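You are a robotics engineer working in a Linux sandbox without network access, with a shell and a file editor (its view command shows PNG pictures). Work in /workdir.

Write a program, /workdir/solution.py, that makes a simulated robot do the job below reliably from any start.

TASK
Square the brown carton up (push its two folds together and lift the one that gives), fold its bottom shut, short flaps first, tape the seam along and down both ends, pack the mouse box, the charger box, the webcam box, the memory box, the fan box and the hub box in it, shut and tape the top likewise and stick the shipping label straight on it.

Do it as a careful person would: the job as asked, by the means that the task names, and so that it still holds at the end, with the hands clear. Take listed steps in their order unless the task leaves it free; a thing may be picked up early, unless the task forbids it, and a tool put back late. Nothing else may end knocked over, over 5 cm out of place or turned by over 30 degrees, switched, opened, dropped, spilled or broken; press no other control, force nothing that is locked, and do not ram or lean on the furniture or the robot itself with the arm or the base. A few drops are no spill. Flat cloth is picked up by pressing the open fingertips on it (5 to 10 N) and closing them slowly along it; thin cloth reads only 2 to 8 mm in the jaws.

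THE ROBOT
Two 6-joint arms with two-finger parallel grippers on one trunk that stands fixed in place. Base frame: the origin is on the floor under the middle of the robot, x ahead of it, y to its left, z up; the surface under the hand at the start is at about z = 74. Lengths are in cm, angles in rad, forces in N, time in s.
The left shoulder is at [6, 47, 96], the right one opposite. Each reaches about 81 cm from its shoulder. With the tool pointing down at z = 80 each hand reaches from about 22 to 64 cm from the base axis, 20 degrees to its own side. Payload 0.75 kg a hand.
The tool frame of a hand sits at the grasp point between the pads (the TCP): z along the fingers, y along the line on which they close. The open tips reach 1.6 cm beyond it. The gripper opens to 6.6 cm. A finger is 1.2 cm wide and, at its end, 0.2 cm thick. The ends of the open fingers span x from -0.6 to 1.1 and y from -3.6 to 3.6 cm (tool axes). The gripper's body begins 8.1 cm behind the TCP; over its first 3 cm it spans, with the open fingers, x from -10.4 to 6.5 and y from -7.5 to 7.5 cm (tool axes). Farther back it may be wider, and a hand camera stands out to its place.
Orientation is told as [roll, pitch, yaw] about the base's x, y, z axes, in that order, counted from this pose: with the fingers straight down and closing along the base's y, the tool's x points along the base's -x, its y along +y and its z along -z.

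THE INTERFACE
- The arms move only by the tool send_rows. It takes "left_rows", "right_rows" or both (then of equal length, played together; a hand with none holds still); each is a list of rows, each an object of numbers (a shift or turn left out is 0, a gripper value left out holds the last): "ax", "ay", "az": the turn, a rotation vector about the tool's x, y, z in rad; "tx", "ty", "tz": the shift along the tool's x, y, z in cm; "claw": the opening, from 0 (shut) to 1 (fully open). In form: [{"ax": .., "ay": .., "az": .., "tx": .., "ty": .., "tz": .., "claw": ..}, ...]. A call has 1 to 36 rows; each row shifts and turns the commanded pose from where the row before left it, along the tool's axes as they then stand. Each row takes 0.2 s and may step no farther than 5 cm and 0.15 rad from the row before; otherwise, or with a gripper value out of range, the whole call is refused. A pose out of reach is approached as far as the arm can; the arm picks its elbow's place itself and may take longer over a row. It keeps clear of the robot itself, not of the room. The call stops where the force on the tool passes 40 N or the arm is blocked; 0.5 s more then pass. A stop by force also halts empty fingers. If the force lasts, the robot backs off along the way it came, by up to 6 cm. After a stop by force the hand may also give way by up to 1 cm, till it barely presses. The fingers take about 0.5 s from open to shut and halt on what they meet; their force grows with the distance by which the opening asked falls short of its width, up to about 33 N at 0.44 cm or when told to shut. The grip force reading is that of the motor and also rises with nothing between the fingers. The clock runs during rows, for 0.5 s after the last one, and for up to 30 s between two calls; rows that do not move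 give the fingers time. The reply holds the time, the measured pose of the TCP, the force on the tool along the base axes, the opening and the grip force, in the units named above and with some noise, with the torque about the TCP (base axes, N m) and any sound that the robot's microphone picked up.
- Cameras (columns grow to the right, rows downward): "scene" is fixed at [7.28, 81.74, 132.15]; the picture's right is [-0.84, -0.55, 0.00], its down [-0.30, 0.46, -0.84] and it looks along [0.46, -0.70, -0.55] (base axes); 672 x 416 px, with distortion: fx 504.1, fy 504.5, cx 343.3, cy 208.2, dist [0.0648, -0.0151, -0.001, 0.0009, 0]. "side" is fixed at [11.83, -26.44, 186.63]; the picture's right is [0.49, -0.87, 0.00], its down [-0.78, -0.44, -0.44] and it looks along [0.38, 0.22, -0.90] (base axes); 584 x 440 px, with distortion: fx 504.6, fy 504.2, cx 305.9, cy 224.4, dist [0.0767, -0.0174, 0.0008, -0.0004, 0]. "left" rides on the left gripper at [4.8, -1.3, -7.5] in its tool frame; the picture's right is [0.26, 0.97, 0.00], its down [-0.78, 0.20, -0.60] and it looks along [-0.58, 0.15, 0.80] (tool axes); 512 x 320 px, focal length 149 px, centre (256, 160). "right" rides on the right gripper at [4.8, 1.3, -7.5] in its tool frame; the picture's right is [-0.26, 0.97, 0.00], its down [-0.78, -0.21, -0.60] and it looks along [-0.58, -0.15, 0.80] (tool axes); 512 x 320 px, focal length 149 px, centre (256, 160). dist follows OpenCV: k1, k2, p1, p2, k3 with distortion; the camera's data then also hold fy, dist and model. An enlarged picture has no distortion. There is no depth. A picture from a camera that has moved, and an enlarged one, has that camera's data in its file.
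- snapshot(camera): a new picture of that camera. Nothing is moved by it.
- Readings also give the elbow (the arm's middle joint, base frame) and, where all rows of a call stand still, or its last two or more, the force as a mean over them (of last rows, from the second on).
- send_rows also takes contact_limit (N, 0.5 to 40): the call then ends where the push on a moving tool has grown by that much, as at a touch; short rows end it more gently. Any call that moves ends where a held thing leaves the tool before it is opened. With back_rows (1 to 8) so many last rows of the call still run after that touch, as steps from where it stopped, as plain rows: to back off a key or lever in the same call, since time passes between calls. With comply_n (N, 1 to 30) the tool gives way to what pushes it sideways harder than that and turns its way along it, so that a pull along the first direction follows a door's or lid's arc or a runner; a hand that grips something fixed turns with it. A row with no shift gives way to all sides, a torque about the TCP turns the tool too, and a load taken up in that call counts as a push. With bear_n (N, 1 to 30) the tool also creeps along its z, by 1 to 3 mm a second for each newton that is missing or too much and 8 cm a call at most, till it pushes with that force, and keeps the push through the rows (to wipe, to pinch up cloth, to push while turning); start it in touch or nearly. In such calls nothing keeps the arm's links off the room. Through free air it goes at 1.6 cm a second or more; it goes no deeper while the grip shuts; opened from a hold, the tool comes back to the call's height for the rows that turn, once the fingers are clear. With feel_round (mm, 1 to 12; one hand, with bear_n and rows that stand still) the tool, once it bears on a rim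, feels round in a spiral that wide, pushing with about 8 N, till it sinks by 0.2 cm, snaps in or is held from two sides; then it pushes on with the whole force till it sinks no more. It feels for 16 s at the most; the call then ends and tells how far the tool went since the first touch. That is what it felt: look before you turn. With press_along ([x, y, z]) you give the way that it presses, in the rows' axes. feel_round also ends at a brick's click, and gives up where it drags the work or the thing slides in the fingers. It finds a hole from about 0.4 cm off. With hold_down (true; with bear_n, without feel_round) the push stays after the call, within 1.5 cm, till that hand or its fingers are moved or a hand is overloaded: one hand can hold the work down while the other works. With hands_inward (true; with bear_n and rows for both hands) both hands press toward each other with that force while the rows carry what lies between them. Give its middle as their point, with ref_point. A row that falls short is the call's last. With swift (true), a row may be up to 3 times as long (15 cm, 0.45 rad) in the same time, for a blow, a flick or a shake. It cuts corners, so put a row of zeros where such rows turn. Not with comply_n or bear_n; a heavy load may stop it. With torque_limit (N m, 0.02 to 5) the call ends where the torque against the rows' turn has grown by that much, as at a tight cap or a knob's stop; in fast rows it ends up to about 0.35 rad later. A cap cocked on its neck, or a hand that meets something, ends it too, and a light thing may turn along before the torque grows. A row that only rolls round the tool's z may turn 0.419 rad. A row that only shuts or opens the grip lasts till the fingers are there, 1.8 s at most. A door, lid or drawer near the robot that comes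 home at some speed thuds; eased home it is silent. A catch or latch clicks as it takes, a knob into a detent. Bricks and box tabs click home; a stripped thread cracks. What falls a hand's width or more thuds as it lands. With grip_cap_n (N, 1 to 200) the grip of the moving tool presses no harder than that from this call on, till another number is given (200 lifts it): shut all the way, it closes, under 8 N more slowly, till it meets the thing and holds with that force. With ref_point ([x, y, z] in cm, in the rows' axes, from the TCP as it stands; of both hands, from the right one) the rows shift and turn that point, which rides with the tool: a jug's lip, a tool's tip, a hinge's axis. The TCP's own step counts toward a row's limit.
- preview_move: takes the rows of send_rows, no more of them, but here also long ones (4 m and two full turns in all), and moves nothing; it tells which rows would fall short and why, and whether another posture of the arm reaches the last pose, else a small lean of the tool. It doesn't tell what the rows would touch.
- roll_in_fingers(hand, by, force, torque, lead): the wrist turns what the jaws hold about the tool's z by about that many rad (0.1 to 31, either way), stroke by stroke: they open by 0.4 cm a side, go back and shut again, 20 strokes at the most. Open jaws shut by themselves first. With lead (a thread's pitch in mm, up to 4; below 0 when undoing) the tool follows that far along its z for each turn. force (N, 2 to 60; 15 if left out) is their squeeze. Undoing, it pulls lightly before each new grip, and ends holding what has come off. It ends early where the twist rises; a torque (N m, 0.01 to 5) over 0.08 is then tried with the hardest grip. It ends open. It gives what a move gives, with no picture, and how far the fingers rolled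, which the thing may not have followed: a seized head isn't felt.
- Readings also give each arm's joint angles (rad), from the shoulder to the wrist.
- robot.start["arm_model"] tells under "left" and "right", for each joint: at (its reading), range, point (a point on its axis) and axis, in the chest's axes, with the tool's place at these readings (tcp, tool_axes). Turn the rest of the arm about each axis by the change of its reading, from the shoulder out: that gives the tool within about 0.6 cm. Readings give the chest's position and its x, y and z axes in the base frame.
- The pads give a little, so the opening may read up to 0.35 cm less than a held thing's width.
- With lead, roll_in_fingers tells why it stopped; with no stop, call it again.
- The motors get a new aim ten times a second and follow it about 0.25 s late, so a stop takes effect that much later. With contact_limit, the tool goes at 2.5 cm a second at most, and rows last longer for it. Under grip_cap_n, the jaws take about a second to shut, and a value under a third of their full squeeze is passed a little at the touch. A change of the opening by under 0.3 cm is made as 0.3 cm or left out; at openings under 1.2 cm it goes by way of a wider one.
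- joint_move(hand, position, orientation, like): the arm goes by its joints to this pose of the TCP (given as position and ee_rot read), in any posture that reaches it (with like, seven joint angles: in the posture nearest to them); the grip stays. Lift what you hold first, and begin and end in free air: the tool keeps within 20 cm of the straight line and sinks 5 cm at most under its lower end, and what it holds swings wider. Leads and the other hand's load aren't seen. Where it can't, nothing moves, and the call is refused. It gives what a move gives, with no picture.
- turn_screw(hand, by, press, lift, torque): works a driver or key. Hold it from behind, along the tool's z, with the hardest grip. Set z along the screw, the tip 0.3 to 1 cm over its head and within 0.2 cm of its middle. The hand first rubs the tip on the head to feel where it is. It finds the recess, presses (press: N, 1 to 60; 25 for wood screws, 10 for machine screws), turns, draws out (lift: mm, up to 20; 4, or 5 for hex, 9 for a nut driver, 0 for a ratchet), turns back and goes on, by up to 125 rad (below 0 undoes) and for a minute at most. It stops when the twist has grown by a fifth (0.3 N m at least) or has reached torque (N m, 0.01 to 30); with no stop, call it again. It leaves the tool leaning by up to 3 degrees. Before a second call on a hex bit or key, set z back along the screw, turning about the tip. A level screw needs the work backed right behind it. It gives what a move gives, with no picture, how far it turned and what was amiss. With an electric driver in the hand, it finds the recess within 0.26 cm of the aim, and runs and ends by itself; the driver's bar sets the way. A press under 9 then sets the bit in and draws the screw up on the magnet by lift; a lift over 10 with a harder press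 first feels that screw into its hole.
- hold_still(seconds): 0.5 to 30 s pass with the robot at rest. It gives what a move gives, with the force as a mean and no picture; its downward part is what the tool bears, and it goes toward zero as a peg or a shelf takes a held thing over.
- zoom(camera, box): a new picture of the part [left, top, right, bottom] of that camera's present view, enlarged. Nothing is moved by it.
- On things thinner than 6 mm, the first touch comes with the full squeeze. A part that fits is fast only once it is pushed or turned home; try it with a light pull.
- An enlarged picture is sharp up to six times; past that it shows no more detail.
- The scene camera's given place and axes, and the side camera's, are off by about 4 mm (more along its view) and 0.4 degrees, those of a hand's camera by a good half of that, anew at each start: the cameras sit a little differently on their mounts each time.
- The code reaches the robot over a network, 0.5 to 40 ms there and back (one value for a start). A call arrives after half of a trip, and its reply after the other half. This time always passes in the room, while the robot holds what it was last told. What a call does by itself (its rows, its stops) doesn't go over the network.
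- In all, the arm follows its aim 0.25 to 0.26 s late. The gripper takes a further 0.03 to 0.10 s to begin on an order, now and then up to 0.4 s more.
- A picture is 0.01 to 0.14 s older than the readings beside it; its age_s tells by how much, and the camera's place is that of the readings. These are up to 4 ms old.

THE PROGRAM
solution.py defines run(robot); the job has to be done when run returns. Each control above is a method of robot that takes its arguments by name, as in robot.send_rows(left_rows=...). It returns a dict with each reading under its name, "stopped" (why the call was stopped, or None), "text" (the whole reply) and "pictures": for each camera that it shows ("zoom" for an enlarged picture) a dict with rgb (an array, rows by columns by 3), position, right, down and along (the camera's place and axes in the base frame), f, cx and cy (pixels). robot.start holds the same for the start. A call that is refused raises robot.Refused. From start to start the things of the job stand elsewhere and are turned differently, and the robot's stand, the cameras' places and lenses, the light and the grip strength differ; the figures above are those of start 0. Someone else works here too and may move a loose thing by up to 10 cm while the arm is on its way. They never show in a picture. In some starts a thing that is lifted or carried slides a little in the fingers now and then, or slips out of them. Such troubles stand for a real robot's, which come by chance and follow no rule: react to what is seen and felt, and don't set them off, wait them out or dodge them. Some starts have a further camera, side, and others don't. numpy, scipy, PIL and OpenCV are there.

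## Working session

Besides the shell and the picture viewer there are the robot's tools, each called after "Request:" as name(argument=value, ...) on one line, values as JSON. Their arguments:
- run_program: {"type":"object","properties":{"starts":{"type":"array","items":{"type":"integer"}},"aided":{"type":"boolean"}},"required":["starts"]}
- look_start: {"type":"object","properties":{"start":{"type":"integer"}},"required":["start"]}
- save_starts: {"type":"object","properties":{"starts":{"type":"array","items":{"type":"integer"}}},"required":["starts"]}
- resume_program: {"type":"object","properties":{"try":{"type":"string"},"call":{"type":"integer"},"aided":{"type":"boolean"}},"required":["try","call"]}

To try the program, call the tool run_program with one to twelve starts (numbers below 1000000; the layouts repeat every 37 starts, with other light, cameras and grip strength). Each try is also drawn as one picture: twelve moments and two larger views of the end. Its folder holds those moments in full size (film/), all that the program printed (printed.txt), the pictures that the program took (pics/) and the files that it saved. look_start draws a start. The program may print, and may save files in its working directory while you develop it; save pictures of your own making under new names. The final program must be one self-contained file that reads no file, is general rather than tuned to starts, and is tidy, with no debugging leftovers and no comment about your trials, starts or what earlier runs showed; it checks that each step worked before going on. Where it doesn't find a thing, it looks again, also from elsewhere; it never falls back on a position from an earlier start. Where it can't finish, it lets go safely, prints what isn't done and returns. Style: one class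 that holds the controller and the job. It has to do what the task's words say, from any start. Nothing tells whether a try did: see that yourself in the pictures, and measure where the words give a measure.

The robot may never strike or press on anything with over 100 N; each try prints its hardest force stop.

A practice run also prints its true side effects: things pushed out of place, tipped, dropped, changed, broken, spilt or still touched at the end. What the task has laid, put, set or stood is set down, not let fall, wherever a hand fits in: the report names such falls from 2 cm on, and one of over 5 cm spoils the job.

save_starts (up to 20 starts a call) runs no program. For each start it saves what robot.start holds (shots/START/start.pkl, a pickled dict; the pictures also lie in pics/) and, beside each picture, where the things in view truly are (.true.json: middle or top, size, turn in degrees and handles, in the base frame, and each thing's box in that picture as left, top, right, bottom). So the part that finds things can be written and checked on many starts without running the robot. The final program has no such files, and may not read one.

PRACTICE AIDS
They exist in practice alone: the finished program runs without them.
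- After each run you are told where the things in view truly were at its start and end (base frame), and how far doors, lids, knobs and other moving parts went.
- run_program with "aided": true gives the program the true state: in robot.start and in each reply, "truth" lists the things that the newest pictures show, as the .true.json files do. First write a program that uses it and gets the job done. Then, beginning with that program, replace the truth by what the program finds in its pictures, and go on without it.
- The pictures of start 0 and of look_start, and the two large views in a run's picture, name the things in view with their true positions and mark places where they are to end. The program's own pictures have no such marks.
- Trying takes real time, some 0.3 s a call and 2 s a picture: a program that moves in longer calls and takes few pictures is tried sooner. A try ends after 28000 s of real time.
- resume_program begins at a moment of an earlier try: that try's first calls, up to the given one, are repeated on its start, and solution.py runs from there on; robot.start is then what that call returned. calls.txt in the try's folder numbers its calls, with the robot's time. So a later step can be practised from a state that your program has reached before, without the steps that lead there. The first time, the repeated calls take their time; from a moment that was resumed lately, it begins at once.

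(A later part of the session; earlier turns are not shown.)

Request:
run_program(starts=[536,537,538,539,540,541,542,543,544,545])

```text
start 536: the program ran to its end; ended at 1262 s after 897 calls; force stops 0; side effects: none; picture: runs/153_start536/film.png
truly, at the start (base frame, cm): brown carton middle [39.7, 4.2, 74.2], turned -82.0 degrees; mouse box middle [33.6, 25.1, 75.9], turned -134.0 degrees; brown carton inside top [35.2, 3.5, 82.3], turned -82.0 degrees; charger box middle [67.0, 28.7, 75.7], turned 20.0 degrees; webcam box middle [54.6, 21.1, 76.3], turned 82.0 degrees; memory box middle [36.2, 38.2, 75.0], turned 90.0 degrees; fan box middle [52.5, 29.7, 75.2], turned 177.0 degrees; hub box middle [44.5, 24.7, 75.2], turned 158.0 degrees; shipping label middle [54.1, -50.1, 81.5], turned -54.0 degrees; brown carton back bottom flap middle [32.8, -12.9, 75.1], turned to 0.0 degrees (shut 90.0, open 0.0); brown carton back wall middle [41.9, -11.7, 75.1], turned to 178.0 degrees (shut 90.0, open 0.0); brown carton right bottom flap middle [33.7, -15.9, 74.5], turned to -0.0 degrees (shut 90.0, open 0.0); brown carton front bottom flap middle [30.6, 2.9, 74.2], turned to 0.0 degrees (shut 90.0, open 0.0); brown carton right wall middle [42.3, -14.7, 74.5], turned to 2.0 degrees (shut 90.0, open 0.0); brown carton left bottom flap middle [30.6, 5.9, 74.8], turned to 0.0 degrees (shut 90.0, open 0.0); brown carton left wall middle [39.2, 7.2, 74.8], turned to 2.0 degrees (shut 90.0, open 0.0)
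truly, at the end (base frame, cm): brown carton middle [37.4, -13.3, 79.2], turned 179.0 degrees; mouse box middle [37.5, -8.1, 76.2], turned -1.0 degrees; brown carton inside top [37.5, -5.1, 74.8], turned 179.0 degrees; charger box middle [37.7, -7.7, 79.8], turned 179.0 degrees; webcam box middle [38.1, 0.2, 76.8], turned -92.0 degrees; memory box middle [31.3, -6.3, 75.7], turned 179.0 degrees; fan box middle [44.4, -9.3, 75.9], turned -93.0 degrees; hub box middle [43.6, -1.8, 75.9], turned -4.0 degrees; shipping label middle [38.0, -9.2, 84.5], turned -91.0 degrees; label feeder middle [56.2, -48.6, 77.7], turned -54.0 degrees; red tape gun middle [44.1, -30.7, 76.9], turned 5.0 degrees
truly, parts that move: brown carton back bottom flap turns from 90 (shut) to 0 (open) degrees: 0 at the start, -2.4 to 90.3 on the way, 90 at the end; brown carton back wall turns from 90 (shut) to 0 (open) degrees: 178 at the start, 45 to 178 on the way, 89.6 at the end; brown carton right bottom flap turns from 90 (shut) to 0 (open) degrees: -0 at the start, -0 to 142 on the way, 89.7 at the end; brown carton front bottom flap turns from 90 (shut) to 0 (open) degrees: 0 at the start, -1.3 to 90.3 on the way, 90 at the end; brown carton right wall turns from 90 (shut) to 0 (open) degrees: 2 at the start, 2 to 135 on the way, 90.4 at the end; brown carton left bottom flap turns from 90 (shut) to 0 (open) degrees: 0 at the start, -0.6 to 143.4 on the way, 89.7 at the end; brown carton left wall turns from 90 (shut) to 0 (open) degrees: 2 at the start, 2 to 99.7 on the way, 90.4 at the end; brown carton left top flap turns from 90 (shut) to 0 (open) degrees: 0 at the start, 0 to 143.6 on the way, 89.9 at the end

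start 537: the program ran to its end; ended at 1283 s after 868 calls; force stops 0; side effects: none; picture: runs/153_start537/film.png
truly, at the start (base frame, cm): brown carton middle [29.0, 15.2, 74.2], turned -82.0 degrees; mouse box middle [58.6, 12.4, 75.9], turned 23.0 degrees; brown carton inside top [24.6, 14.6, 82.3], turned -82.0 degrees; charger box middle [38.5, 45.0, 75.7], turned 37.0 degrees; webcam box middle [52.2, -2.4, 76.3], turned -170.0 degrees; memory box middle [55.6, 53.1, 75.0], turned -70.0 degrees; fan box middle [41.4, 32.0, 75.2], turned 136.0 degrees; hub box middle [58.2, 42.4, 75.2], turned -130.0 degrees; shipping label middle [43.7, -37.6, 81.5], turned -109.0 degrees; brown carton back wall middle [31.1, -0.7, 75.1], turned to 178.0 degrees (shut 90.0, open 0.0); brown carton back bottom flap middle [22.1, -1.9, 75.1], turned to 0.0 degrees (shut 90.0, open 0.0); brown carton back top flap middle [40.2, 0.5, 75.1], turned to 0.0 degrees (shut 90.0, open 0.0); brown carton front bottom flap middle [19.9, 14.0, 74.2], turned to 0.0 degrees (shut 90.0, open 0.0); brown carton left wall middle [28.6, 18.2, 74.8], turned to 2.0 degrees (shut 90.0, open 0.0); brown carton left bottom flap middle [19.9, 17.0, 74.8], turned to 0.0 degrees (shut 90.0, open 0.0); brown carton front top flap middle [38.0, 16.4, 74.2], turned to 0.0 degrees (shut 90.0, open 0.0)
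truly, at the end (base frame, cm): brown carton middle [37.7, -12.0, 79.2], turned 180.0 degrees; mouse box middle [37.5, -6.9, 76.2], turned 179.0 degrees; brown carton inside top [37.7, -3.8, 74.8], turned 180.0 degrees; charger box middle [37.7, -6.4, 79.8], turned 180.0 degrees; webcam box middle [38.0, 1.6, 77.0], turned 88.0 degrees; memory box middle [31.2, -5.1, 75.7], turned 0.0 degrees; fan box middle [44.4, -7.8, 75.9], turned 178.0 degrees; hub box middle [43.4, -0.4, 75.9], turned -3.0 degrees; shipping label middle [38.1, -7.9, 84.5], turned -90.0 degrees; label feeder middle [46.2, -38.4, 77.7], turned -109.0 degrees
truly, parts that move: brown carton back wall turns from 90 (shut) to 0 (open) degrees: 178 at the start, 45 to 178 on the way, 89.3 at the end; brown carton back bottom flap turns from 90 (shut) to 0 (open) degrees: 0 at the start, -2.5 to 90.3 on the way, 90 at the end; brown carton back top flap turns from 90 (shut) to 0 (open) degrees: 0 at the start, -153.1 to 90.3 on the way, 90.2 at the end; brown carton front bottom flap turns from 90 (shut) to 0 (open) degrees: 0 at the start, -1.4 to 90.3 on the way, 90 at the end; brown carton left wall turns from 90 (shut) to 0 (open) degrees: 2 at the start, 2 to 99.7 on the way, 90.7 at the end; brown carton left bottom flap turns from 90 (shut) to 0 (open) degrees: 0 at the start, 0 to 143.6 on the way, 89.7 at the end; brown carton front top flap turns from 90 (shut) to 0 (open) degrees: 0 at the start, -151.5 to 90.3 on the way, 90.2 at the end; brown carton left top flap turns from 90 (shut) to 0 (open) degrees: 0 at the start, 0 to 144.7 on the way, 89.9 at the end

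start 538: the program ran to its end; ended at 1256 s after 874 calls; force stops 0; side effects: none; picture: runs/153_start538/film.png
truly, at the start (base frame, cm): brown carton middle [44.6, 18.7, 74.2], turned -95.0 degrees; mouse box middle [31.9, 41.3, 75.9], turned -144.0 degrees; brown carton inside top [40.2, 19.1, 82.3], turned -95.0 degrees; charger box middle [34.3, 55.1, 75.7], turned -114.0 degrees; webcam box middle [65.0, 35.7, 76.3], turned 151.0 degrees; memory box middle [52.9, 51.4, 75.0], turned -70.0 degrees; fan box middle [48.2, 37.6, 75.2], turned 77.0 degrees; hub box middle [63.6, 14.7, 75.2], turned -59.0 degrees; shipping label middle [47.0, -41.0, 81.5], turned -63.0 degrees; brown carton back bottom flap middle [34.1, 3.6, 75.1], turned to 0.0 degrees (shut 90.0, open 0.0); brown carton right bottom flap middle [34.2, 0.5, 74.5], turned to -0.0 degrees (shut 90.0, open 0.0); brown carton back wall middle [43.2, 2.8, 75.1], turned to 178.0 degrees (shut 90.0, open 0.0); brown carton front bottom flap middle [35.5, 19.5, 74.2], turned to 0.0 degrees (shut 90.0, open 0.0); brown carton left bottom flap middle [36.2, 22.5, 74.8], turned to 0.0 degrees (shut 90.0, open 0.0); brown carton back top flap middle [52.3, 2.0, 75.1], turned to 0.0 degrees (shut 90.0, open 0.0); brown carton left wall middle [44.9, 21.7, 74.8], turned to 2.0 degrees (shut 90.0, open 0.0)
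truly, at the end (base frame, cm): brown carton middle [38.0, -11.4, 79.2], turned 179.0 degrees; mouse box middle [38.0, -6.0, 76.2], turned -1.0 degrees; brown carton inside top [38.1, -3.3, 74.8], turned 179.0 degrees; charger box middle [38.2, -5.9, 79.8], turned -1.0 degrees; webcam box middle [38.6, 2.0, 76.8], turned 89.0 degrees; memory box middle [31.8, -4.5, 75.7], turned 1.0 degrees; fan box middle [44.7, -7.0, 75.9], turned 178.0 degrees; hub box middle [44.1, -0.4, 75.9], turned 177.0 degrees; shipping label middle [38.4, -7.2, 84.5], turned -88.0 degrees; label feeder middle [49.4, -39.8, 77.7], turned -63.0 degrees
truly, parts that move: brown carton back bottom flap turns from 90 (shut) to 0 (open) degrees: 0 at the start, -2.5 to 90.3 on the way, 90 at the end; brown carton right bottom flap turns from 90 (shut) to 0 (open) degrees: -0 at the start, -0 to 141.8 on the way, 89.7 at the end; brown carton back wall turns from 90 (shut) to 0 (open) degrees: 178 at the start, 45 to 178 on the way, 89.3 at the end; brown carton front bottom flap turns from 90 (shut) to 0 (open) degrees: 0 at the start, -1 to 90.3 on the way, 90 at the end; brown carton left bottom flap turns from 90 (shut) to 0 (open) degrees: 0 at the start, 0 to 142.8 on the way, 89.7 at the end; brown carton back top flap turns from 90 (shut) to 0 (open) degrees: 0 at the start, -149.2 to 90.3 on the way, 90.1 at the end; brown carton left wall turns from 90 (shut) to 0 (open) degrees: 2 at the start, 2 to 97.9 on the way, 90.7 at the end; brown carton left top flap turns from 90 (shut) to 0 (open) degrees: 0 at the start, 0 to 146.1 on the way, 90 at the end
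Trouble: a pose is out of reach

start 539: the program ran to its end; ended at 1289 s after 896 calls; force stops 0; side effects: none; picture: runs/153_start539/film.png
truly, at the start (base frame, cm): brown carton middle [41.9, 10.7, 74.2], turned -77.0 degrees; mouse box middle [39.5, 31.9, 75.9], turned -16.0 degrees; brown carton inside top [37.5, 9.7, 82.3], turned -77.0 degrees; charger box middle [38.0, 44.1, 75.7], turned -176.0 degrees; webcam box middle [62.2, 36.6, 76.3], turned -172.0 degrees; memory box middle [57.4, 47.3, 75.0], turned -39.0 degrees; fan box middle [30.2, 32.5, 75.2], turned 97.0 degrees; hub box middle [57.3, 20.4, 75.2], turned -128.0 degrees; shipping label middle [62.7, -38.5, 81.5], turned -101.0 degrees; brown carton back bottom flap middle [36.5, -6.9, 75.1], turned to 0.0 degrees (shut 90.0, open 0.0); brown carton left wall middle [41.2, 13.7, 74.8], turned to 2.0 degrees (shut 90.0, open 0.0); brown carton left top flap middle [49.7, 15.6, 74.8], turned to 0.0 degrees (shut 90.0, open 0.0); brown carton right bottom flap middle [37.6, -9.7, 74.5], turned to -0.0 degrees (shut 90.0, open 0.0); brown carton left bottom flap middle [32.7, 11.7, 74.8], turned to 0.0 degrees (shut 90.0, open 0.0); brown carton front bottom flap middle [33.0, 8.7, 74.2], turned to 0.0 degrees (shut 90.0, open 0.0); brown carton back wall middle [45.4, -4.8, 75.1], turned to 178.0 degrees (shut 90.0, open 0.0)
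truly, at the end (base frame, cm): brown carton middle [38.3, -12.3, 79.2], turned -180.0 degrees; mouse box middle [38.2, -7.2, 76.2], turned 1.0 degrees; brown carton inside top [38.2, -4.1, 74.8], turned -180.0 degrees; charger box middle [38.2, -6.8, 79.8], turned 0.0 degrees; webcam box middle [38.4, 1.3, 77.0], turned 89.0 degrees; memory box middle [31.6, -5.6, 75.7], turned 0.0 degrees; fan box middle [45.1, -8.3, 75.9], turned -88.0 degrees; hub box middle [44.0, -0.4, 75.9], turned -4.0 degrees; shipping label middle [39.1, -7.9, 84.5], turned -89.0 degrees
truly, parts that move: brown carton back bottom flap turns from 90 (shut) to 0 (open) degrees: 0 at the start, -2.3 to 90.3 on the way, 90 at the end; brown carton left wall turns from 90 (shut) to 0 (open) degrees: 2 at the start, 2 to 101 on the way, 90.2 at the end; brown carton left top flap turns from 90 (shut) to 0 (open) degrees: 0 at the start, 0 to 146.1 on the way, 89.9 at the end; brown carton right bottom flap turns from 90 (shut) to 0 (open) degrees: -0 at the start, -0 to 142.4 on the way, 89.7 at the end; brown carton left bottom flap turns from 90 (shut) to 0 (open) degrees: 0 at the start, 0 to 142.2 on the way, 89.7 at the end; brown carton front bottom flap turns from 90 (shut) to 0 (open) degrees: 0 at the start, -1 to 90.3 on the way, 90 at the end; brown carton back wall turns from 90 (shut) to 0 (open) degrees: 178 at the start, 45 to 178 on the way, 89.8 at the end; brown carton back top flap turns from 90 (shut) to 0 (open) degrees: 0 at the start, -150.1 to 90.3 on the way, 90.2 at the end
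Trouble: the arm stopped short (stopped in row 3 (left hand): the held thing left the tool; the commanded pose is now the measured one)

start 540: the program ran to its end; ended at 1275 s after 891 calls; force stops 0; side effects: none; picture: runs/153_start540/film.png
truly, at the start (base frame, cm): brown carton middle [43.0, -2.0, 74.2], turned -90.0 degrees; mouse box middle [38.1, 36.1, 75.9], turned -75.0 degrees; brown carton inside top [38.5, -2.0, 82.3], turned -90.0 degrees; charger box middle [31.3, 15.4, 75.7], turned 94.0 degrees; webcam box middle [64.8, 10.8, 76.3], turned -74.0 degrees; memory box middle [55.9, 32.7, 75.0], turned -70.0 degrees; fan box middle [50.2, 18.0, 75.2], turned -156.0 degrees; hub box middle [63.0, 23.4, 75.2], turned -169.0 degrees; shipping label middle [53.5, -52.5, 81.5], turned -90.0 degrees; brown carton left bottom flap middle [34.3, 1.0, 74.8], turned to 0.0 degrees (shut 90.0, open 0.0); brown carton back bottom flap middle [33.9, -18.0, 75.1], turned to 0.0 degrees (shut 90.0, open 0.0); brown carton left wall middle [43.0, 1.0, 74.8], turned to 2.0 degrees (shut 90.0, open 0.0); brown carton front bottom flap middle [33.9, -2.0, 74.2], turned to 0.0 degrees (shut 90.0, open 0.0); brown carton back wall middle [43.0, -18.0, 75.1], turned to 178.0 degrees (shut 90.0, open 0.0); brown carton left top flap middle [51.7, 1.0, 74.8], turned to 0.0 degrees (shut 90.0, open 0.0); brown carton front top flap middle [52.1, -2.0, 74.2], turned to 0.0 degrees (shut 90.0, open 0.0)
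truly, at the end (base frame, cm): brown carton middle [37.9, -14.1, 79.2], turned 180.0 degrees; mouse box middle [38.1, -9.1, 76.2], turned 0.0 degrees; brown carton inside top [37.9, -5.9, 74.8], turned 180.0 degrees; charger box middle [38.0, -8.5, 79.8], turned 180.0 degrees; webcam box middle [38.5, -0.6, 77.0], turned 88.0 degrees; memory box middle [31.8, -7.2, 75.7], turned -1.0 degrees; fan box middle [44.7, -10.0, 75.9], turned -90.0 degrees; hub box middle [44.0, -2.7, 75.9], turned 2.0 degrees; shipping label middle [38.1, -9.9, 84.5], turned -90.0 degrees; red tape gun middle [45.4, -37.6, 76.9], turned 0.0 degrees; label feeder middle [56.1, -52.5, 77.7], turned -90.0 degrees
truly, parts that move: brown carton left bottom flap turns from 90 (shut) to 0 (open) degrees: 0 at the start, 0 to 143.3 on the way, 89.7 at the end; brown carton back bottom flap turns from 90 (shut) to 0 (open) degrees: 0 at the start, -2.3 to 90.3 on the way, 90 at the end; brown carton left wall turns from 90 (shut) to 0 (open) degrees: 2 at the start, 2 to 99.8 on the way, 90.5 at the end; brown carton front bottom flap turns from 90 (shut) to 0 (open) degrees: 0 at the start, -0.9 to 90.3 on the way, 90 at the end; brown carton back wall turns from 90 (shut) to 0 (open) degrees: 178 at the start, 45 to 178 on the way, 89.5 at the end; brown carton left top flap turns from 90 (shut) to 0 (open) degrees: 0 at the start, 0 to 143.2 on the way, 89.9 at the end; brown carton front top flap turns from 90 (shut) to 0 (open) degrees: 0 at the start, -152.1 to 90.3 on the way, 90.2 at the end; brown carton back top flap turns from 90 (shut) to 0 (open) degrees: 0 at the start, -153.1 to 90.3 on the way, 90.2 at the end

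start 541: the program ran to its end; ended at 1302 s after 910 calls; force stops 0; side effects: none; picture: runs/153_start541/film.png
truly, at the start (base frame, cm): brown carton middle [32.9, 5.0, 74.2], turned -71.0 degrees; mouse box middle [36.3, 25.4, 75.9], turned -112.0 degrees; brown carton inside top [28.7, 3.6, 82.3], turned -71.0 degrees; charger box middle [30.2, 39.8, 75.7], turned -144.0 degrees; webcam box middle [51.9, 42.7, 76.3], turned -151.0 degrees; memory box middle [63.7, 35.4, 75.0], turned 159.0 degrees; fan box middle [58.0, 16.6, 75.2], turned 65.0 degrees; hub box middle [48.3, 20.9, 75.2], turned -58.0 degrees; shipping label middle [54.4, -45.6, 81.5], turned -67.0 degrees; brown carton front bottom flap middle [24.3, 2.1, 74.2], turned to 0.0 degrees (shut 90.0, open 0.0); brown carton left bottom flap middle [23.7, 5.0, 74.8], turned to 0.0 degrees (shut 90.0, open 0.0); brown carton back bottom flap middle [29.5, -13.1, 75.1], turned to 0.0 degrees (shut 90.0, open 0.0); brown carton left wall middle [32.0, 7.9, 74.8], turned to 2.0 degrees (shut 90.0, open 0.0); brown carton back wall middle [38.2, -10.1, 75.1], turned to 178.0 degrees (shut 90.0, open 0.0); brown carton right bottom flap middle [30.9, -15.8, 74.5], turned to -0.0 degrees (shut 90.0, open 0.0); brown carton right wall middle [39.1, -12.9, 74.5], turned to 2.0 degrees (shut 90.0, open 0.0)
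truly, at the end (base frame, cm): brown carton middle [38.0, -12.3, 79.2], turned 178.0 degrees; mouse box middle [38.0, -6.4, 76.2], turned -3.0 degrees; charger box middle [38.2, -6.8, 79.8], turned -2.0 degrees; webcam box middle [39.0, 1.2, 76.8], turned 87.0 degrees; memory box middle [31.5, -5.3, 75.7], turned 177.0 degrees; fan box middle [44.8, -8.0, 75.9], turned 176.0 degrees; hub box middle [44.4, -1.0, 75.9], turned -5.0 degrees; shipping label middle [38.6, -8.1, 84.5], turned -92.0 degrees; label feeder middle [56.8, -44.6, 77.7], turned -67.0 degrees; red tape gun middle [43.2, -25.4, 76.9], turned 3.0 degrees
truly, parts that move: brown carton front bottom flap turns from 90 (shut) to 0 (open) degrees: 0 at the start, -1 to 90.3 on the way, 90 at the end; brown carton left bottom flap turns from 90 (shut) to 0 (open) degrees: 0 at the start, 0 to 143 on the way, 89.7 at the end; brown carton back bottom flap turns from 90 (shut) to 0 (open) degrees: 0 at the start, -2.5 to 90.3 on the way, 90 at the end; brown carton left wall turns from 90 (shut) to 0 (open) degrees: 2 at the start, 2 to 99.5 on the way, 91.2 at the end; brown carton back wall turns from 90 (shut) to 0 (open) degrees: 178 at the start, 45 to 178 on the way, 88.8 at the end; brown carton right bottom flap turns from 90 (shut) to 0 (open) degrees: -0 at the start, -0 to 140.9 on the way, 89.7 at the end; brown carton right wall turns from 90 (shut) to 0 (open) degrees: 2 at the start, 2 to 135 on the way, 91.2 at the end; brown carton left top flap turns from 90 (shut) to 0 (open) degrees: 0 at the start, 0 to 142.7 on the way, 89.9 at the end

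start 542: the program ran to its end; ended at 1193 s after 813 calls; force stops 0; side effects: none; picture: runs/153_start542/film.png
truly, at the start (base frame, cm): brown carton middle [43.0, 11.5, 74.2], turned -75.0 degrees; mouse box middle [39.5, 38.6, 75.9], turned -145.0 degrees; brown carton inside top [38.6, 10.4, 82.3], turned -75.0 degrees; charger box middle [58.6, 39.7, 75.7], turned 105.0 degrees; webcam box middle [53.5, 31.7, 76.3], turned -97.0 degrees; memory box middle [58.7, 53.3, 75.0], turned -113.0 degrees; fan box middle [33.8, 50.3, 75.2], turned 13.0 degrees; hub box middle [44.3, 51.2, 75.2], turned -122.0 degrees; shipping label middle [51.9, -41.0, 81.5], turned -76.0 degrees; brown carton front bottom flap middle [34.1, 9.2, 74.2], turned to 0.0 degrees (shut 90.0, open 0.0); brown carton back bottom flap middle [38.1, -6.2, 75.1], turned to 0.0 degrees (shut 90.0, open 0.0); brown carton left bottom flap middle [33.7, 12.2, 74.8], turned to 0.0 degrees (shut 90.0, open 0.0); brown carton right bottom flap middle [39.3, -9.1, 74.5], turned to -0.0 degrees (shut 90.0, open 0.0); brown carton back wall middle [47.0, -3.9, 75.1], turned to 178.0 degrees (shut 90.0, open 0.0); brown carton left wall middle [42.2, 14.4, 74.8], turned to 2.0 degrees (shut 90.0, open 0.0); brown carton right wall middle [47.7, -6.9, 74.5], turned to 2.0 degrees (shut 90.0, open 0.0)
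truly, at the end (base frame, cm): brown carton middle [38.3, -13.3, 79.2], turned 180.0 degrees; mouse box middle [38.3, -7.1, 76.2], turned -1.0 degrees; charger box middle [38.2, -7.8, 79.8], turned 179.0 degrees; webcam box middle [38.7, 0.2, 76.8], turned 89.0 degrees; memory box middle [31.9, -6.7, 75.7], turned 0.0 degrees; fan box middle [45.4, -9.0, 75.9], turned -180.0 degrees; hub box middle [44.2, -1.9, 75.9], turned 177.0 degrees; shipping label middle [38.5, -9.1, 84.5], turned -90.0 degrees; label feeder middle [54.5, -40.4, 77.7], turned -76.0 degrees
truly, parts that move: brown carton front bottom flap turns from 90 (shut) to 0 (open) degrees: 0 at the start, -1.8 to 90.3 on the way, 90 at the end; brown carton back bottom flap turns from 90 (shut) to 0 (open) degrees: 0 at the start, -2.5 to 90.3 on the way, 90 at the end; brown carton left bottom flap turns from 90 (shut) to 0 (open) degrees: 0 at the start, -0.3 to 143.6 on the way, 89.7 at the end; brown carton right bottom flap turns from 90 (shut) to 0 (open) degrees: -0 at the start, -0 to 141.2 on the way, 89.7 at the end; brown carton back wall turns from 90 (shut) to 0 (open) degrees: 178 at the start, 45 to 178 on the way, 89.9 at the end; brown carton left wall turns from 90 (shut) to 0 (open) degrees: 2 at the start, 2 to 101.2 on the way, 90.1 at the end; brown carton right wall turns from 90 (shut) to 0 (open) degrees: 2 at the start, 2 to 135 on the way, 90.1 at the end; brown carton left top flap turns from 90 (shut) to 0 (open) degrees: 0 at the start, 0 to 146 on the way, 89.9 at the end

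start 543: the program ran to its end; ended at 1255 s after 876 calls; force stops 0; side effects: none; picture: runs/153_start543/film.png
truly, at the start (base frame, cm): brown carton middle [47.7, -1.1, 74.2], turned -126.0 degrees; mouse box middle [32.9, 21.8, 75.9], turned -117.0 degrees; brown carton inside top [44.1, 1.5, 82.3], turned -126.0 degrees; charger box middle [50.4, 19.6, 75.7], turned 179.0 degrees; webcam box middle [43.9, 42.6, 76.3], turned 122.0 degrees; memory box middle [49.4, 32.9, 75.0], turned 66.0 degrees; fan box middle [31.2, 32.1, 75.2], turned 94.0 degrees; hub box middle [68.3, 30.4, 75.2], turned 167.0 degrees; shipping label middle [59.0, -46.9, 81.5], turned -102.0 degrees; brown carton back bottom flap middle [30.9, -8.6, 75.1], turned to 0.0 degrees (shut 90.0, open 0.0); brown carton right bottom flap middle [29.4, -11.2, 74.5], turned to -0.0 degrees (shut 90.0, open 0.0); brown carton back wall middle [38.2, -14.0, 75.1], turned to 178.0 degrees (shut 90.0, open 0.0); brown carton front bottom flap middle [40.4, 4.3, 74.2], turned to 0.0 degrees (shut 90.0, open 0.0); brown carton left bottom flap middle [42.5, 6.5, 74.8], turned to 0.0 degrees (shut 90.0, open 0.0); brown carton left wall middle [49.5, 1.3, 74.8], turned to 2.0 degrees (shut 90.0, open 0.0); brown carton back top flap middle [45.6, -19.4, 75.1], turned to 0.0 degrees (shut 90.0, open 0.0)
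truly, at the end (base frame, cm): brown carton middle [37.4, -13.4, 79.2], turned 179.0 degrees; mouse box middle [37.4, -8.4, 76.2], turned -1.0 degrees; brown carton inside top [37.5, -5.2, 74.8], turned 179.0 degrees; charger box middle [37.3, -7.7, 79.8], turned -2.0 degrees; webcam box middle [37.9, 0.2, 77.0], turned -92.0 degrees; memory box middle [31.2, -6.8, 75.7], turned -180.0 degrees; fan box middle [44.2, -9.4, 75.9], turned -91.0 degrees; hub box middle [43.5, -2.1, 75.9], turned -5.0 degrees; shipping label middle [37.6, -9.3, 84.5], turned -91.0 degrees; red tape gun middle [47.7, -30.5, 76.9], turned 4.0 degrees; label feeder middle [61.5, -47.5, 77.7], turned -102.0 degrees
truly, parts that move: brown carton back bottom flap turns from 90 (shut) to 0 (open) degrees: 0 at the start, -2.5 to 90.3 on the way, 90 at the end; brown carton right bottom flap turns from 90 (shut) to 0 (open) degrees: -0 at the start, -0 to 142.1 on the way, 89.7 at the end; brown carton back wall turns from 90 (shut) to 0 (open) degrees: 178 at the start, 45 to 178 on the way, 89.8 at the end; brown carton front bottom flap turns from 90 (shut) to 0 (open) degrees: 0 at the start, -1.1 to 90.3 on the way, 90 at the end; brown carton left bottom flap turns from 90 (shut) to 0 (open) degrees: 0 at the start, 0 to 142.8 on the way, 89.7 at the end; brown carton left wall turns from 90 (shut) to 0 (open) degrees: 2 at the start, 2 to 99.5 on the way, 90.2 at the end; brown carton back top flap turns from 90 (shut) to 0 (open) degrees: 0 at the start, -152 to 90.3 on the way, 90.2 at the end; brown carton left top flap turns from 90 (shut) to 0 (open) degrees: 0 at the start, 0 to 143.9 on the way, 89.9 at the end

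start 544: the program ran to its end; ended at 1250 s after 886 calls; force stops 0; side effects: none; picture: runs/153_start544/film.png
truly, at the start (base frame, cm): brown carton middle [48.0, 8.0, 74.2], turned -90.0 degrees; mouse box middle [39.6, 31.2, 75.9], turned 97.0 degrees; brown carton inside top [43.5, 8.0, 82.3], turned -90.0 degrees; charger box middle [41.8, 43.3, 75.7], turned -13.0 degrees; webcam box middle [55.9, 46.7, 76.3], turned 176.0 degrees; memory box middle [52.3, 27.0, 75.0], turned 103.0 degrees; fan box middle [62.3, 28.8, 75.2], turned 166.0 degrees; hub box middle [70.2, 32.9, 75.2], turned 1.0 degrees; shipping label middle [58.5, -42.5, 81.5], turned -90.0 degrees; brown carton back bottom flap middle [38.9, -8.0, 75.1], turned to 0.0 degrees (shut 90.0, open 0.0); brown carton right bottom flap middle [39.3, -11.0, 74.5], turned to -0.0 degrees (shut 90.0, open 0.0); brown carton front bottom flap middle [38.9, 8.0, 74.2], turned to 0.0 degrees (shut 90.0, open 0.0); brown carton left bottom flap middle [39.3, 11.0, 74.8], turned to 0.0 degrees (shut 90.0, open 0.0); brown carton back wall middle [48.0, -8.0, 75.1], turned to 178.0 degrees (shut 90.0, open 0.0); brown carton left wall middle [48.0, 11.0, 74.8], turned to 2.0 degrees (shut 90.0, open 0.0); brown carton right wall middle [48.0, -11.0, 74.5], turned to 2.0 degrees (shut 90.0, open 0.0)
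truly, at the end (base frame, cm): brown carton middle [36.8, -13.1, 79.2], turned 180.0 degrees; mouse box middle [36.9, -8.1, 76.2], turned 179.0 degrees; brown carton inside top [36.8, -4.9, 74.8], turned 180.0 degrees; charger box middle [37.1, -7.7, 79.8], turned -1.0 degrees; webcam box middle [37.5, 0.4, 77.0], turned 88.0 degrees; memory box middle [30.7, -6.5, 75.7], turned 179.0 degrees; fan box middle [44.0, -9.0, 75.9], turned -90.0 degrees; hub box middle [42.9, -1.8, 75.9], turned 177.0 degrees; shipping label middle [37.5, -8.9, 84.5], turned -89.0 degrees
truly, parts that move: brown carton back bottom flap turns from 90 (shut) to 0 (open) degrees: 0 at the start, -2.5 to 90.3 on the way, 90 at the end; brown carton right bottom flap turns from 90 (shut) to 0 (open) degrees: -0 at the start, -0 to 140.8 on the way, 89.7 at the end; brown carton front bottom flap turns from 90 (shut) to 0 (open) degrees: 0 at the start, -1.2 to 90.3 on the way, 90 at the end; brown carton left bottom flap turns from 90 (shut) to 0 (open) degrees: 0 at the start, 0 to 143.1 on the way, 89.7 at the end; brown carton back wall turns from 90 (shut) to 0 (open) degrees: 178 at the start, 45 to 178 on the way, 88.5 at the end; brown carton left wall turns from 90 (shut) to 0 (open) degrees: 2 at the start, 2 to 98 on the way, 91.5 at the end; brown carton right wall turns from 90 (shut) to 0 (open) degrees: 2 at the start, 2 to 135 on the way, 91.5 at the end; brown carton left top flap turns from 90 (shut) to 0 (open) degrees: 0 at the start, 0 to 146.1 on the way, 89.9 at the end

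start 545: the program ran to its end; ended at 1240 s after 844 calls; force stops 0; side effects: none; picture: runs/153_start545/film.png
truly, at the start (base frame, cm): brown carton middle [48.2, 15.3, 74.2], turned -78.0 degrees; mouse box middle [43.1, 37.3, 75.9], turned -93.0 degrees; brown carton inside top [43.8, 14.4, 82.3], turned -78.0 degrees; charger box middle [50.4, 46.7, 75.7], turned 59.0 degrees; webcam box middle [46.0, 56.4, 76.3], turned 66.0 degrees; memory box middle [67.8, 45.5, 75.0], turned 128.0 degrees; fan box middle [59.8, 35.7, 75.2], turned 112.0 degrees; hub box middle [65.3, 21.3, 75.2], turned -141.0 degrees; shipping label middle [54.1, -37.0, 81.5], turned -103.0 degrees; brown carton back bottom flap middle [42.7, -2.3, 75.1], turned to 0.0 degrees (shut 90.0, open 0.0); brown carton right bottom flap middle [43.8, -5.1, 74.5], turned to -0.0 degrees (shut 90.0, open 0.0); brown carton front bottom flap middle [39.3, 13.3, 74.2], turned to 0.0 degrees (shut 90.0, open 0.0); brown carton left bottom flap middle [39.0, 16.4, 74.8], turned to 0.0 degrees (shut 90.0, open 0.0); brown carton left wall middle [47.5, 18.3, 74.8], turned to 2.0 degrees (shut 90.0, open 0.0); brown carton back wall middle [51.6, -0.3, 75.1], turned to 178.0 degrees (shut 90.0, open 0.0); brown carton left top flap middle [56.1, 20.1, 74.8], turned to 0.0 degrees (shut 90.0, open 0.0)
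truly, at the end (base frame, cm): brown carton middle [36.9, -12.0, 79.2], turned 180.0 degrees; mouse box middle [36.9, -7.0, 76.2], turned -1.0 degrees; brown carton inside top [36.9, -3.9, 74.8], turned 180.0 degrees; charger box middle [37.0, -6.4, 79.8], turned 179.0 degrees; webcam box middle [37.5, 1.5, 77.0], turned -92.0 degrees; memory box middle [30.7, -5.2, 75.7], turned 179.0 degrees; fan box middle [43.7, -7.9, 75.9], turned 178.0 degrees; hub box middle [43.3, -0.3, 75.9], turned -3.0 degrees; shipping label middle [37.3, -8.0, 84.5], turned -91.0 degrees; label feeder middle [56.6, -37.6, 77.7], turned -103.0 degrees
truly, parts that move: brown carton back bottom flap turns from 90 (shut) to 0 (open) degrees: 0 at the start, -2.5 to 90.3 on the way, 90 at the end; brown carton right bottom flap turns from 90 (shut) to 0 (open) degrees: -0 at the start, -0 to 141.9 on the way, 89.7 at the end; brown carton front bottom flap turns from 90 (shut) to 0 (open) degrees: 0 at the start, -0.6 to 90.3 on the way, 90 at the end; brown carton left bottom flap turns from 90 (shut) to 0 (open) degrees: 0 at the start, 0 to 143.3 on the way, 89.7 at the end; brown carton left wall turns from 90 (shut) to 0 (open) degrees: 2 at the start, 2 to 99.6 on the way, 91.7 at the end; brown carton back wall turns from 90 (shut) to 0 (open) degrees: 178 at the start, 45 to 178 on the way, 88.3 at the end; brown carton left top flap turns from 90 (shut) to 0 (open) degrees: 0 at the start, 0 to 146.1 on the way, 89.9 at the end; brown carton right wall turns from 90 (shut) to 0 (open) degrees: 2 at the start, 2 to 135 on the way, 91.7 at the end
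```

```bash
cd /workdir && for s in 536 537 538 539 540 541 542 543 544 545; do echo "== $s"; cat runs/153_start$s/printed.txt | tail -8; done; W=140 H=100 timeout 120 python3 ver.py 153; cmp solution.py x/final_153.py && echo same; cat ver.py
```

```text
== 536
== 537
== 538
Trouble: a pose is out of reach
== 539
Trouble: the arm stopped short (stopped in row 3 (left hand): the held thing left the tool; the commanded pose is now the measured one)
== 540
== 541
== 542
== 543
== 544
== 545
same
"""python3 ver.py RUN [starts...] -> v/ver.png : per start the tape close-ups (bottom, top) and the last picture"""
import sys,glob,json,cv2,numpy as np,os,re
run=sys.argv[1]; only=sys.argv[2:]
W,H=int(os.environ.get('W',215)),int(os.environ.get('H',170))
rows=[]
for d in sorted(glob.glob('/workdir/runs/%s_start*'%run),key=lambda d:int(d.split('start')[1])):
    st=d.split('start')[1]
    if only and st not in only: continue
    calls=[l.split() for l in open(d+'/calls.txt')]
    pics=sorted(glob.glob(d+'/pics/*_zoom.png'),key=lambda f:int(os.path.basename(f).split('_')[0]))
    groups=[];k=0;prev=False
    for c in calls:
        z=c[3].startswith('zoom')
        if z:
            if not prev: groups.append([])
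            groups[-1].append((pics[k],float(c[1]))); k+=1
        prev=z
    def single(g):
        p=json.load(open(g[0][0][:-4]+'.json'))['position']
        return len(g)==1 and 10<p[0]<75 and -35<p[1]<15 and p[2]<118 and g[0][1]>300
    sets=[];cur=[]
    for g in groups:
        if single(g): cur.append(g[0][0])
        elif cur:
            if len(cur)>=2: sets.append(cur)
            cur=[]
    chosen=[]
    for s in sets: chosen+=(s+[None]*3)[:3]
    last=[p for p,_ in groups[-1]][-1]
    if len(sets)!=2: print(st,'sets',[len(s) for s in sets])
    chosen=(chosen[:3]+chosen[-3:]+[None]*6)[:6]+[last]
    ims=[]
    for f in chosen:
        im=cv2.imread(f) if f else np.zeros((H,W,3),'u1')
        if f and f!=last:
            j=json.load(open(f[:-4]+'.json')); a=np.degrees(np.arctan2(j['right'][2],-j['down'][2]))
            im=cv2.warpAffine(im,cv2.getRotationMatrix2D((im.shape[1]/2,im.shape[0]/2),a,1),im.shape[1::-1])
        ims.append(cv2.resize(im,(W,H),interpolation=cv2.INTER_AREA))
    row=np.hstack(ims); cv2.putText(row,st,(3,16),0,.6,(0,0,255),2); rows.append(row)
cv2.imwrite('/workdir/v/ver.png',np.vstack(rows))
```

View /workdir/v/ver.png

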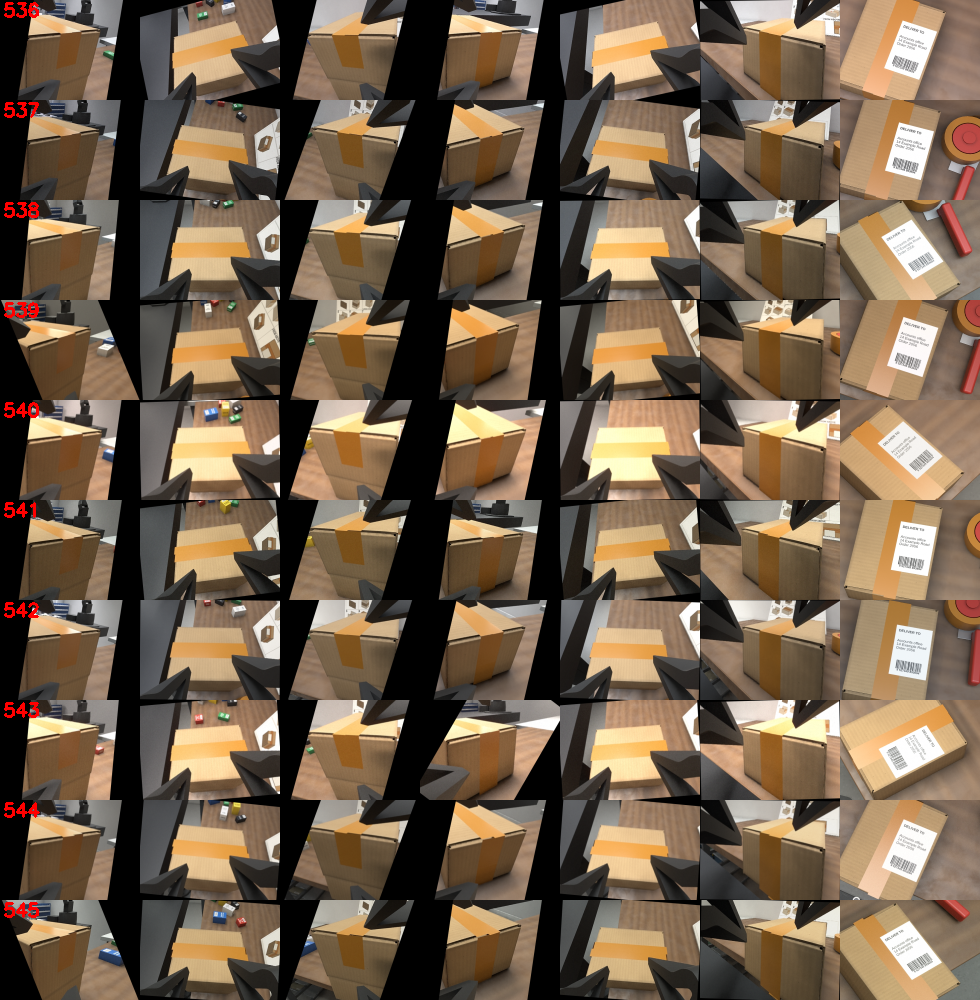

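```bash
cd /workdir && ls runs/153_start539 | head; grep -n -i "left the tool\|stopped" runs/153_start539/calls.txt | head; grep -n -i "refus\|reach" runs/153_start538/calls.txt | head; head -3 runs/153_start539/calls.txt; echo ---; grep -n -i "open(\|pickle\|truth\|imwrite\|np.save\|start [0-9]\|trial\|debug\|TODO" solution.py | head; echo ---; grep -n "^class \|^def run\|^import\|^from" solution.py; grep -n "print(" solution.py; grep -n "a pose is out of reach" solution.py
```

```text
calls.txt
film
film.png
pics
printed.txt
solution.py
1 0.8 s joint_move
2 1.6 s joint_move
3 3.7 s send_rows
---
1747:    def break_open(self):
1791:        self.break_open()
---
5:import contextlib
6:import copy
7:import functools
8:import itertools
9:import re
10:from types import SimpleNamespace
12:import cv2
13:import numpy as np
14:from scipy.spatial.transform import Rotation
940:class Packer:
2396:def run(robot):
2384:            print('Trouble:', trouble)
2393:                return print('Not done:', '; '.join(title for title, _ in steps[done:]))
1102:            raise RuntimeError('a pose is out of reach')
1198:            raise RuntimeError('a pose is out of reach')
```

View /workdir/runs/153_start539/film.png

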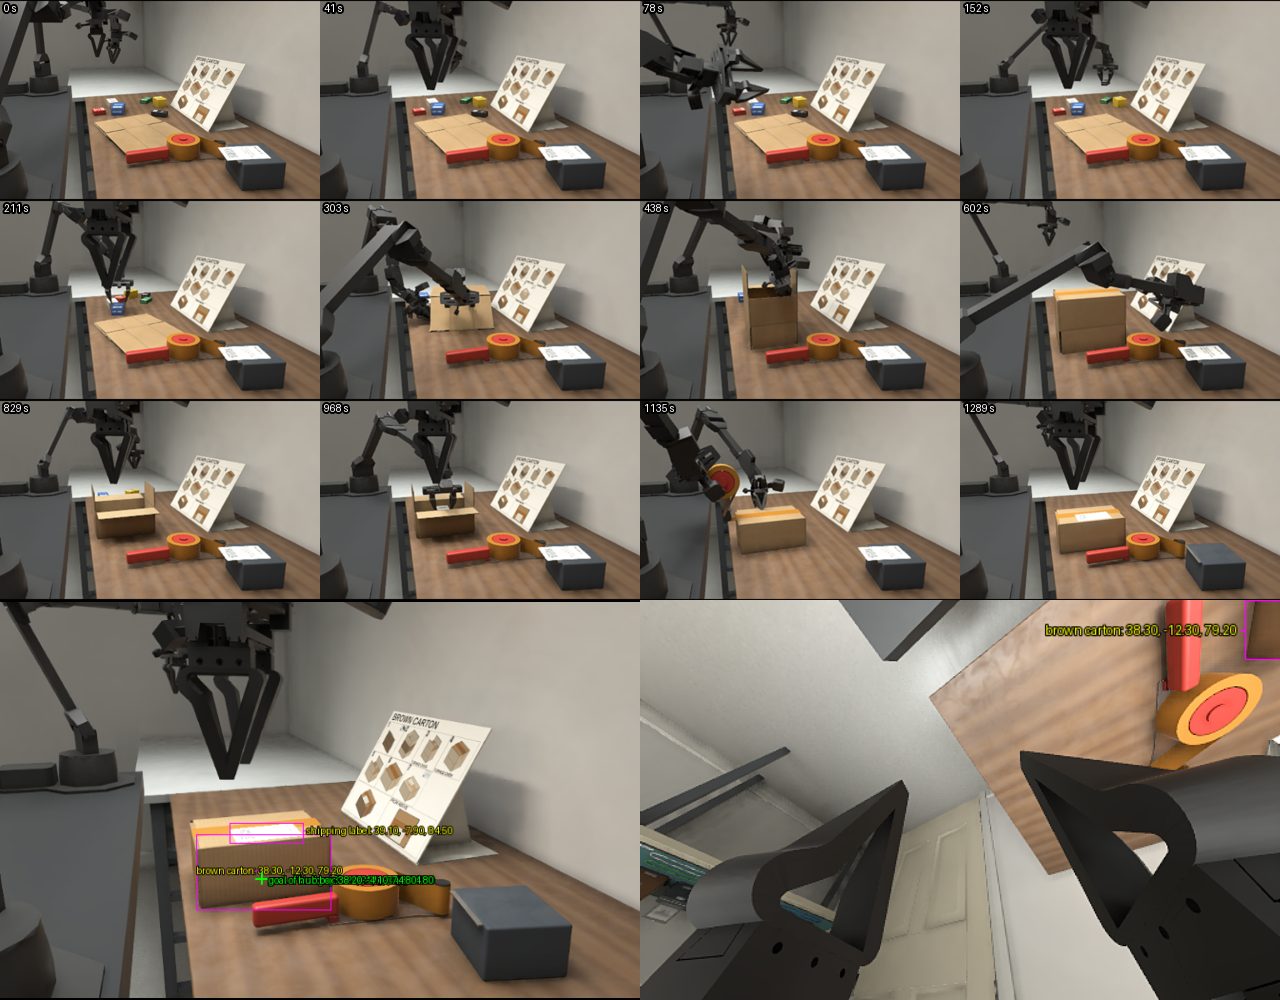

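View /workdir/runs/153_start538/film.png

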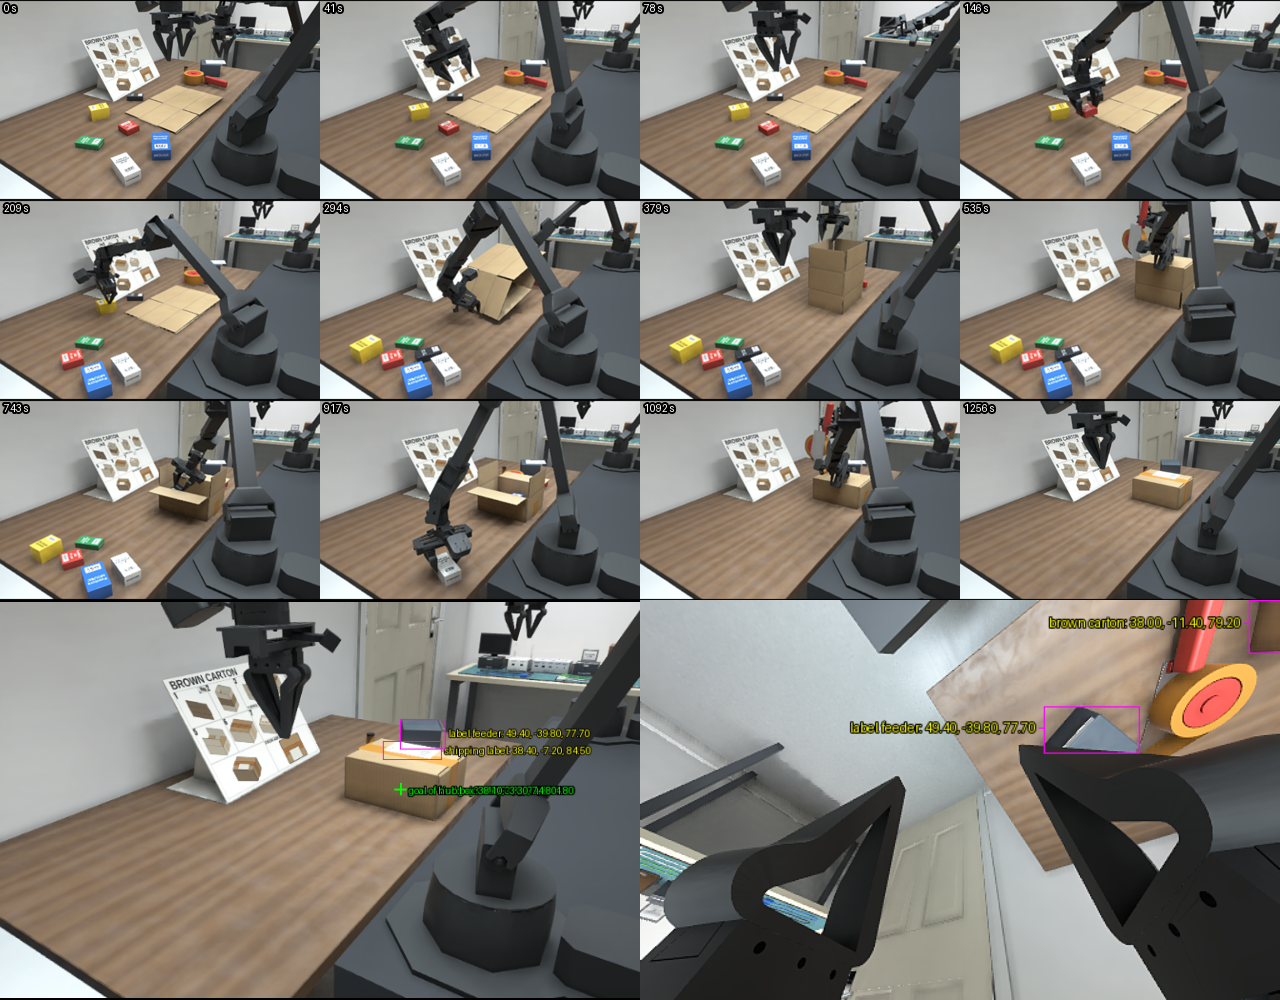

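```bash
cd /workdir && sed -n 2335,2397p solution.py; for s in 538 539; do echo "== $s"; grep -n "hold_still" runs/153_start$s/calls.txt | tr '\n' ';' | cut -c1-900; echo; done; awk '{print $4}' runs/153_start539/calls.txt | sort | uniq -c; awk 'NF>4' runs/153_start539/calls.txt | head
```

```text
            self.release(hand, min(FULL_OPENING, width + 1.5))
        self.back_off(hand)
        if name not in (None, 'carton'):
            self.find_fallen(name, hand)

    def fetch_carton(self):
        """Slides a carton that has been pushed aside back to its place, if one of its flaps can be taken."""
        carton, home = self.things['carton'], self.carton_home
        others = np.vstack([TABLE_TOP, PLATFORM, self.solids('carton')])
        for lean, index, hand, flip in itertools.product((0, .45, -.45, .85, -.85), range(1, 5), HANDS, (1, -1)):
            clear, grasp = (round_flap(index, carton.angles, lean, flip, back) for back in (6, 0))
            run = [clear, grasp] + [compose(inverse(carton.pose), compose(home, pose)) for pose in (grasp, clear)]
            poses = [compose(carton.pose, pose) for pose in run]
            points = np.array([hand_points(pose, 3) for pose in poses])
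            room = min(gap_between(np.vstack(points), others), gap_between(np.vstack(points[:2]), solids_of(carton)))
            if room > .6 and self.posture(hand, poses) is not None:
                frame = self.hover('carton', {hand: run}, 3)
                self.move({hand: [grasp]}, 4, frame)
                self.grip_flap(hand)
                self.move({hand: [self.holding(hand, home)]}, 4)
                self.let_go_of_flap(hand)
                self.find('carton', [hand], [index])
                return self.park(hand)

    def recover(self):
        """Takes the hands away and looks at the carton anew; long flaps that are not taped have sprung up."""
        for hand in LEFT, RIGHT:
            self.free_hand(hand)
        self.park(*HANDS)
        if not self.gun_home:
            return
        carton = self.things['carton']
        if not self.tape_on_seam:
            carton.angles[3:] = np.minimum(carton.angles[3:], .7)
        loose = [0] if carton.kind == 'lying' else () if self.tape_on_seam else range(1, 5)
        place, axes = self.find('carton', loose=loose).pose
        if self.carton_home and (norm(place - self.carton_home[0]) > 2.5 or not -.06 < heading(axes[:, 0]) < .09):
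            self.fetch_carton()
        for name in [name for name, item in self.things.items() if upset(item) and not self.in_carton(name)]:
            self.lay_flat(name)
        self.slide_gun_home()
        self.park(RIGHT)

    def attempt(self, *actions):
        """Whether the actions went through."""
        try:
            for action in actions:
                action()
        except Exception as trouble:
            print('Trouble:', trouble)
            return False
        return True

    def work(self):
        steps = self.steps()
        for done, (_, step) in enumerate(steps):
            if not self.attempt(step) and not any(self.attempt(self.recover, step) for _ in range(RETRIES)):
                self.attempt(self.recover)
                return print('Not done:', '; '.join(title for title, _ in steps[done:]))


def run(robot):
    Packer(robot).work()
== 538
11:11 9.4 s hold_still;14:14 16.0 s hold_still;17:17 24.3 s hold_still;20:20 30.5 s hold_still;23:23 35.9 s hold_still;26:26 42.3 s hold_still;31:31 50.2 s hold_still;36:36 58.0 s hold_still;39:39 64.6 s hold_still;42:42 73.0 s hold_still;45:45 79.2 s hold_still;48:48 84.5 s hold_still;51:51 90.9 s hold_still;56:56 98.9 s hold_still;199:199 297.2 s hold_still;216:216 334.4 s hold_still;251:251 408.3 s hold_still;270:270 455.8 s hold_still;433:433 709.9 s hold_still;701:701 982.1 s hold_still;

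== 539
11:11 9.3 s hold_still;14:14 15.9 s hold_still;17:17 24.3 s hold_still;20:20 30.5 s hold_still;23:23 35.9 s hold_still;26:26 42.4 s hold_still;31:31 50.4 s hold_still;36:36 58.1 s hold_still;39:39 64.7 s hold_still;42:42 73.1 s hold_still;45:45 79.5 s hold_still;48:48 84.9 s hold_still;51:51 91.3 s hold_still;56:56 99.3 s hold_still;184:184 276.5 s hold_still;201:201 313.0 s hold_still;237:237 386.9 s hold_still;259:259 437.9 s hold_still;424:424 696.4 s hold_still;723:723 1012.8 s hold_still;

     20 hold_still
     10 joint_move
    512 send_rows
    354 zoom
```

```bash
cd /workdir && for s in 536 537 538 539 540 541 542 543 544 545; do echo -n "$s: "; ls runs/153_start$s/pics | grep -c side; done; ls runs/153_start536/pics | head -8; cmp solution.py runs/153_start545/solution.py && echo "solution.py is the file that ran"
```

```text
536: 2
537: 2
538: 2
539: 2
540: 2
541: 2
542: 2
543: 2
544: 2
545: 2
000_left.json
000_left.png
000_right.json
000_right.png
000_scene.json
000_scene.png
000_side.json
000_side.png
solution.py is the file that ran
```

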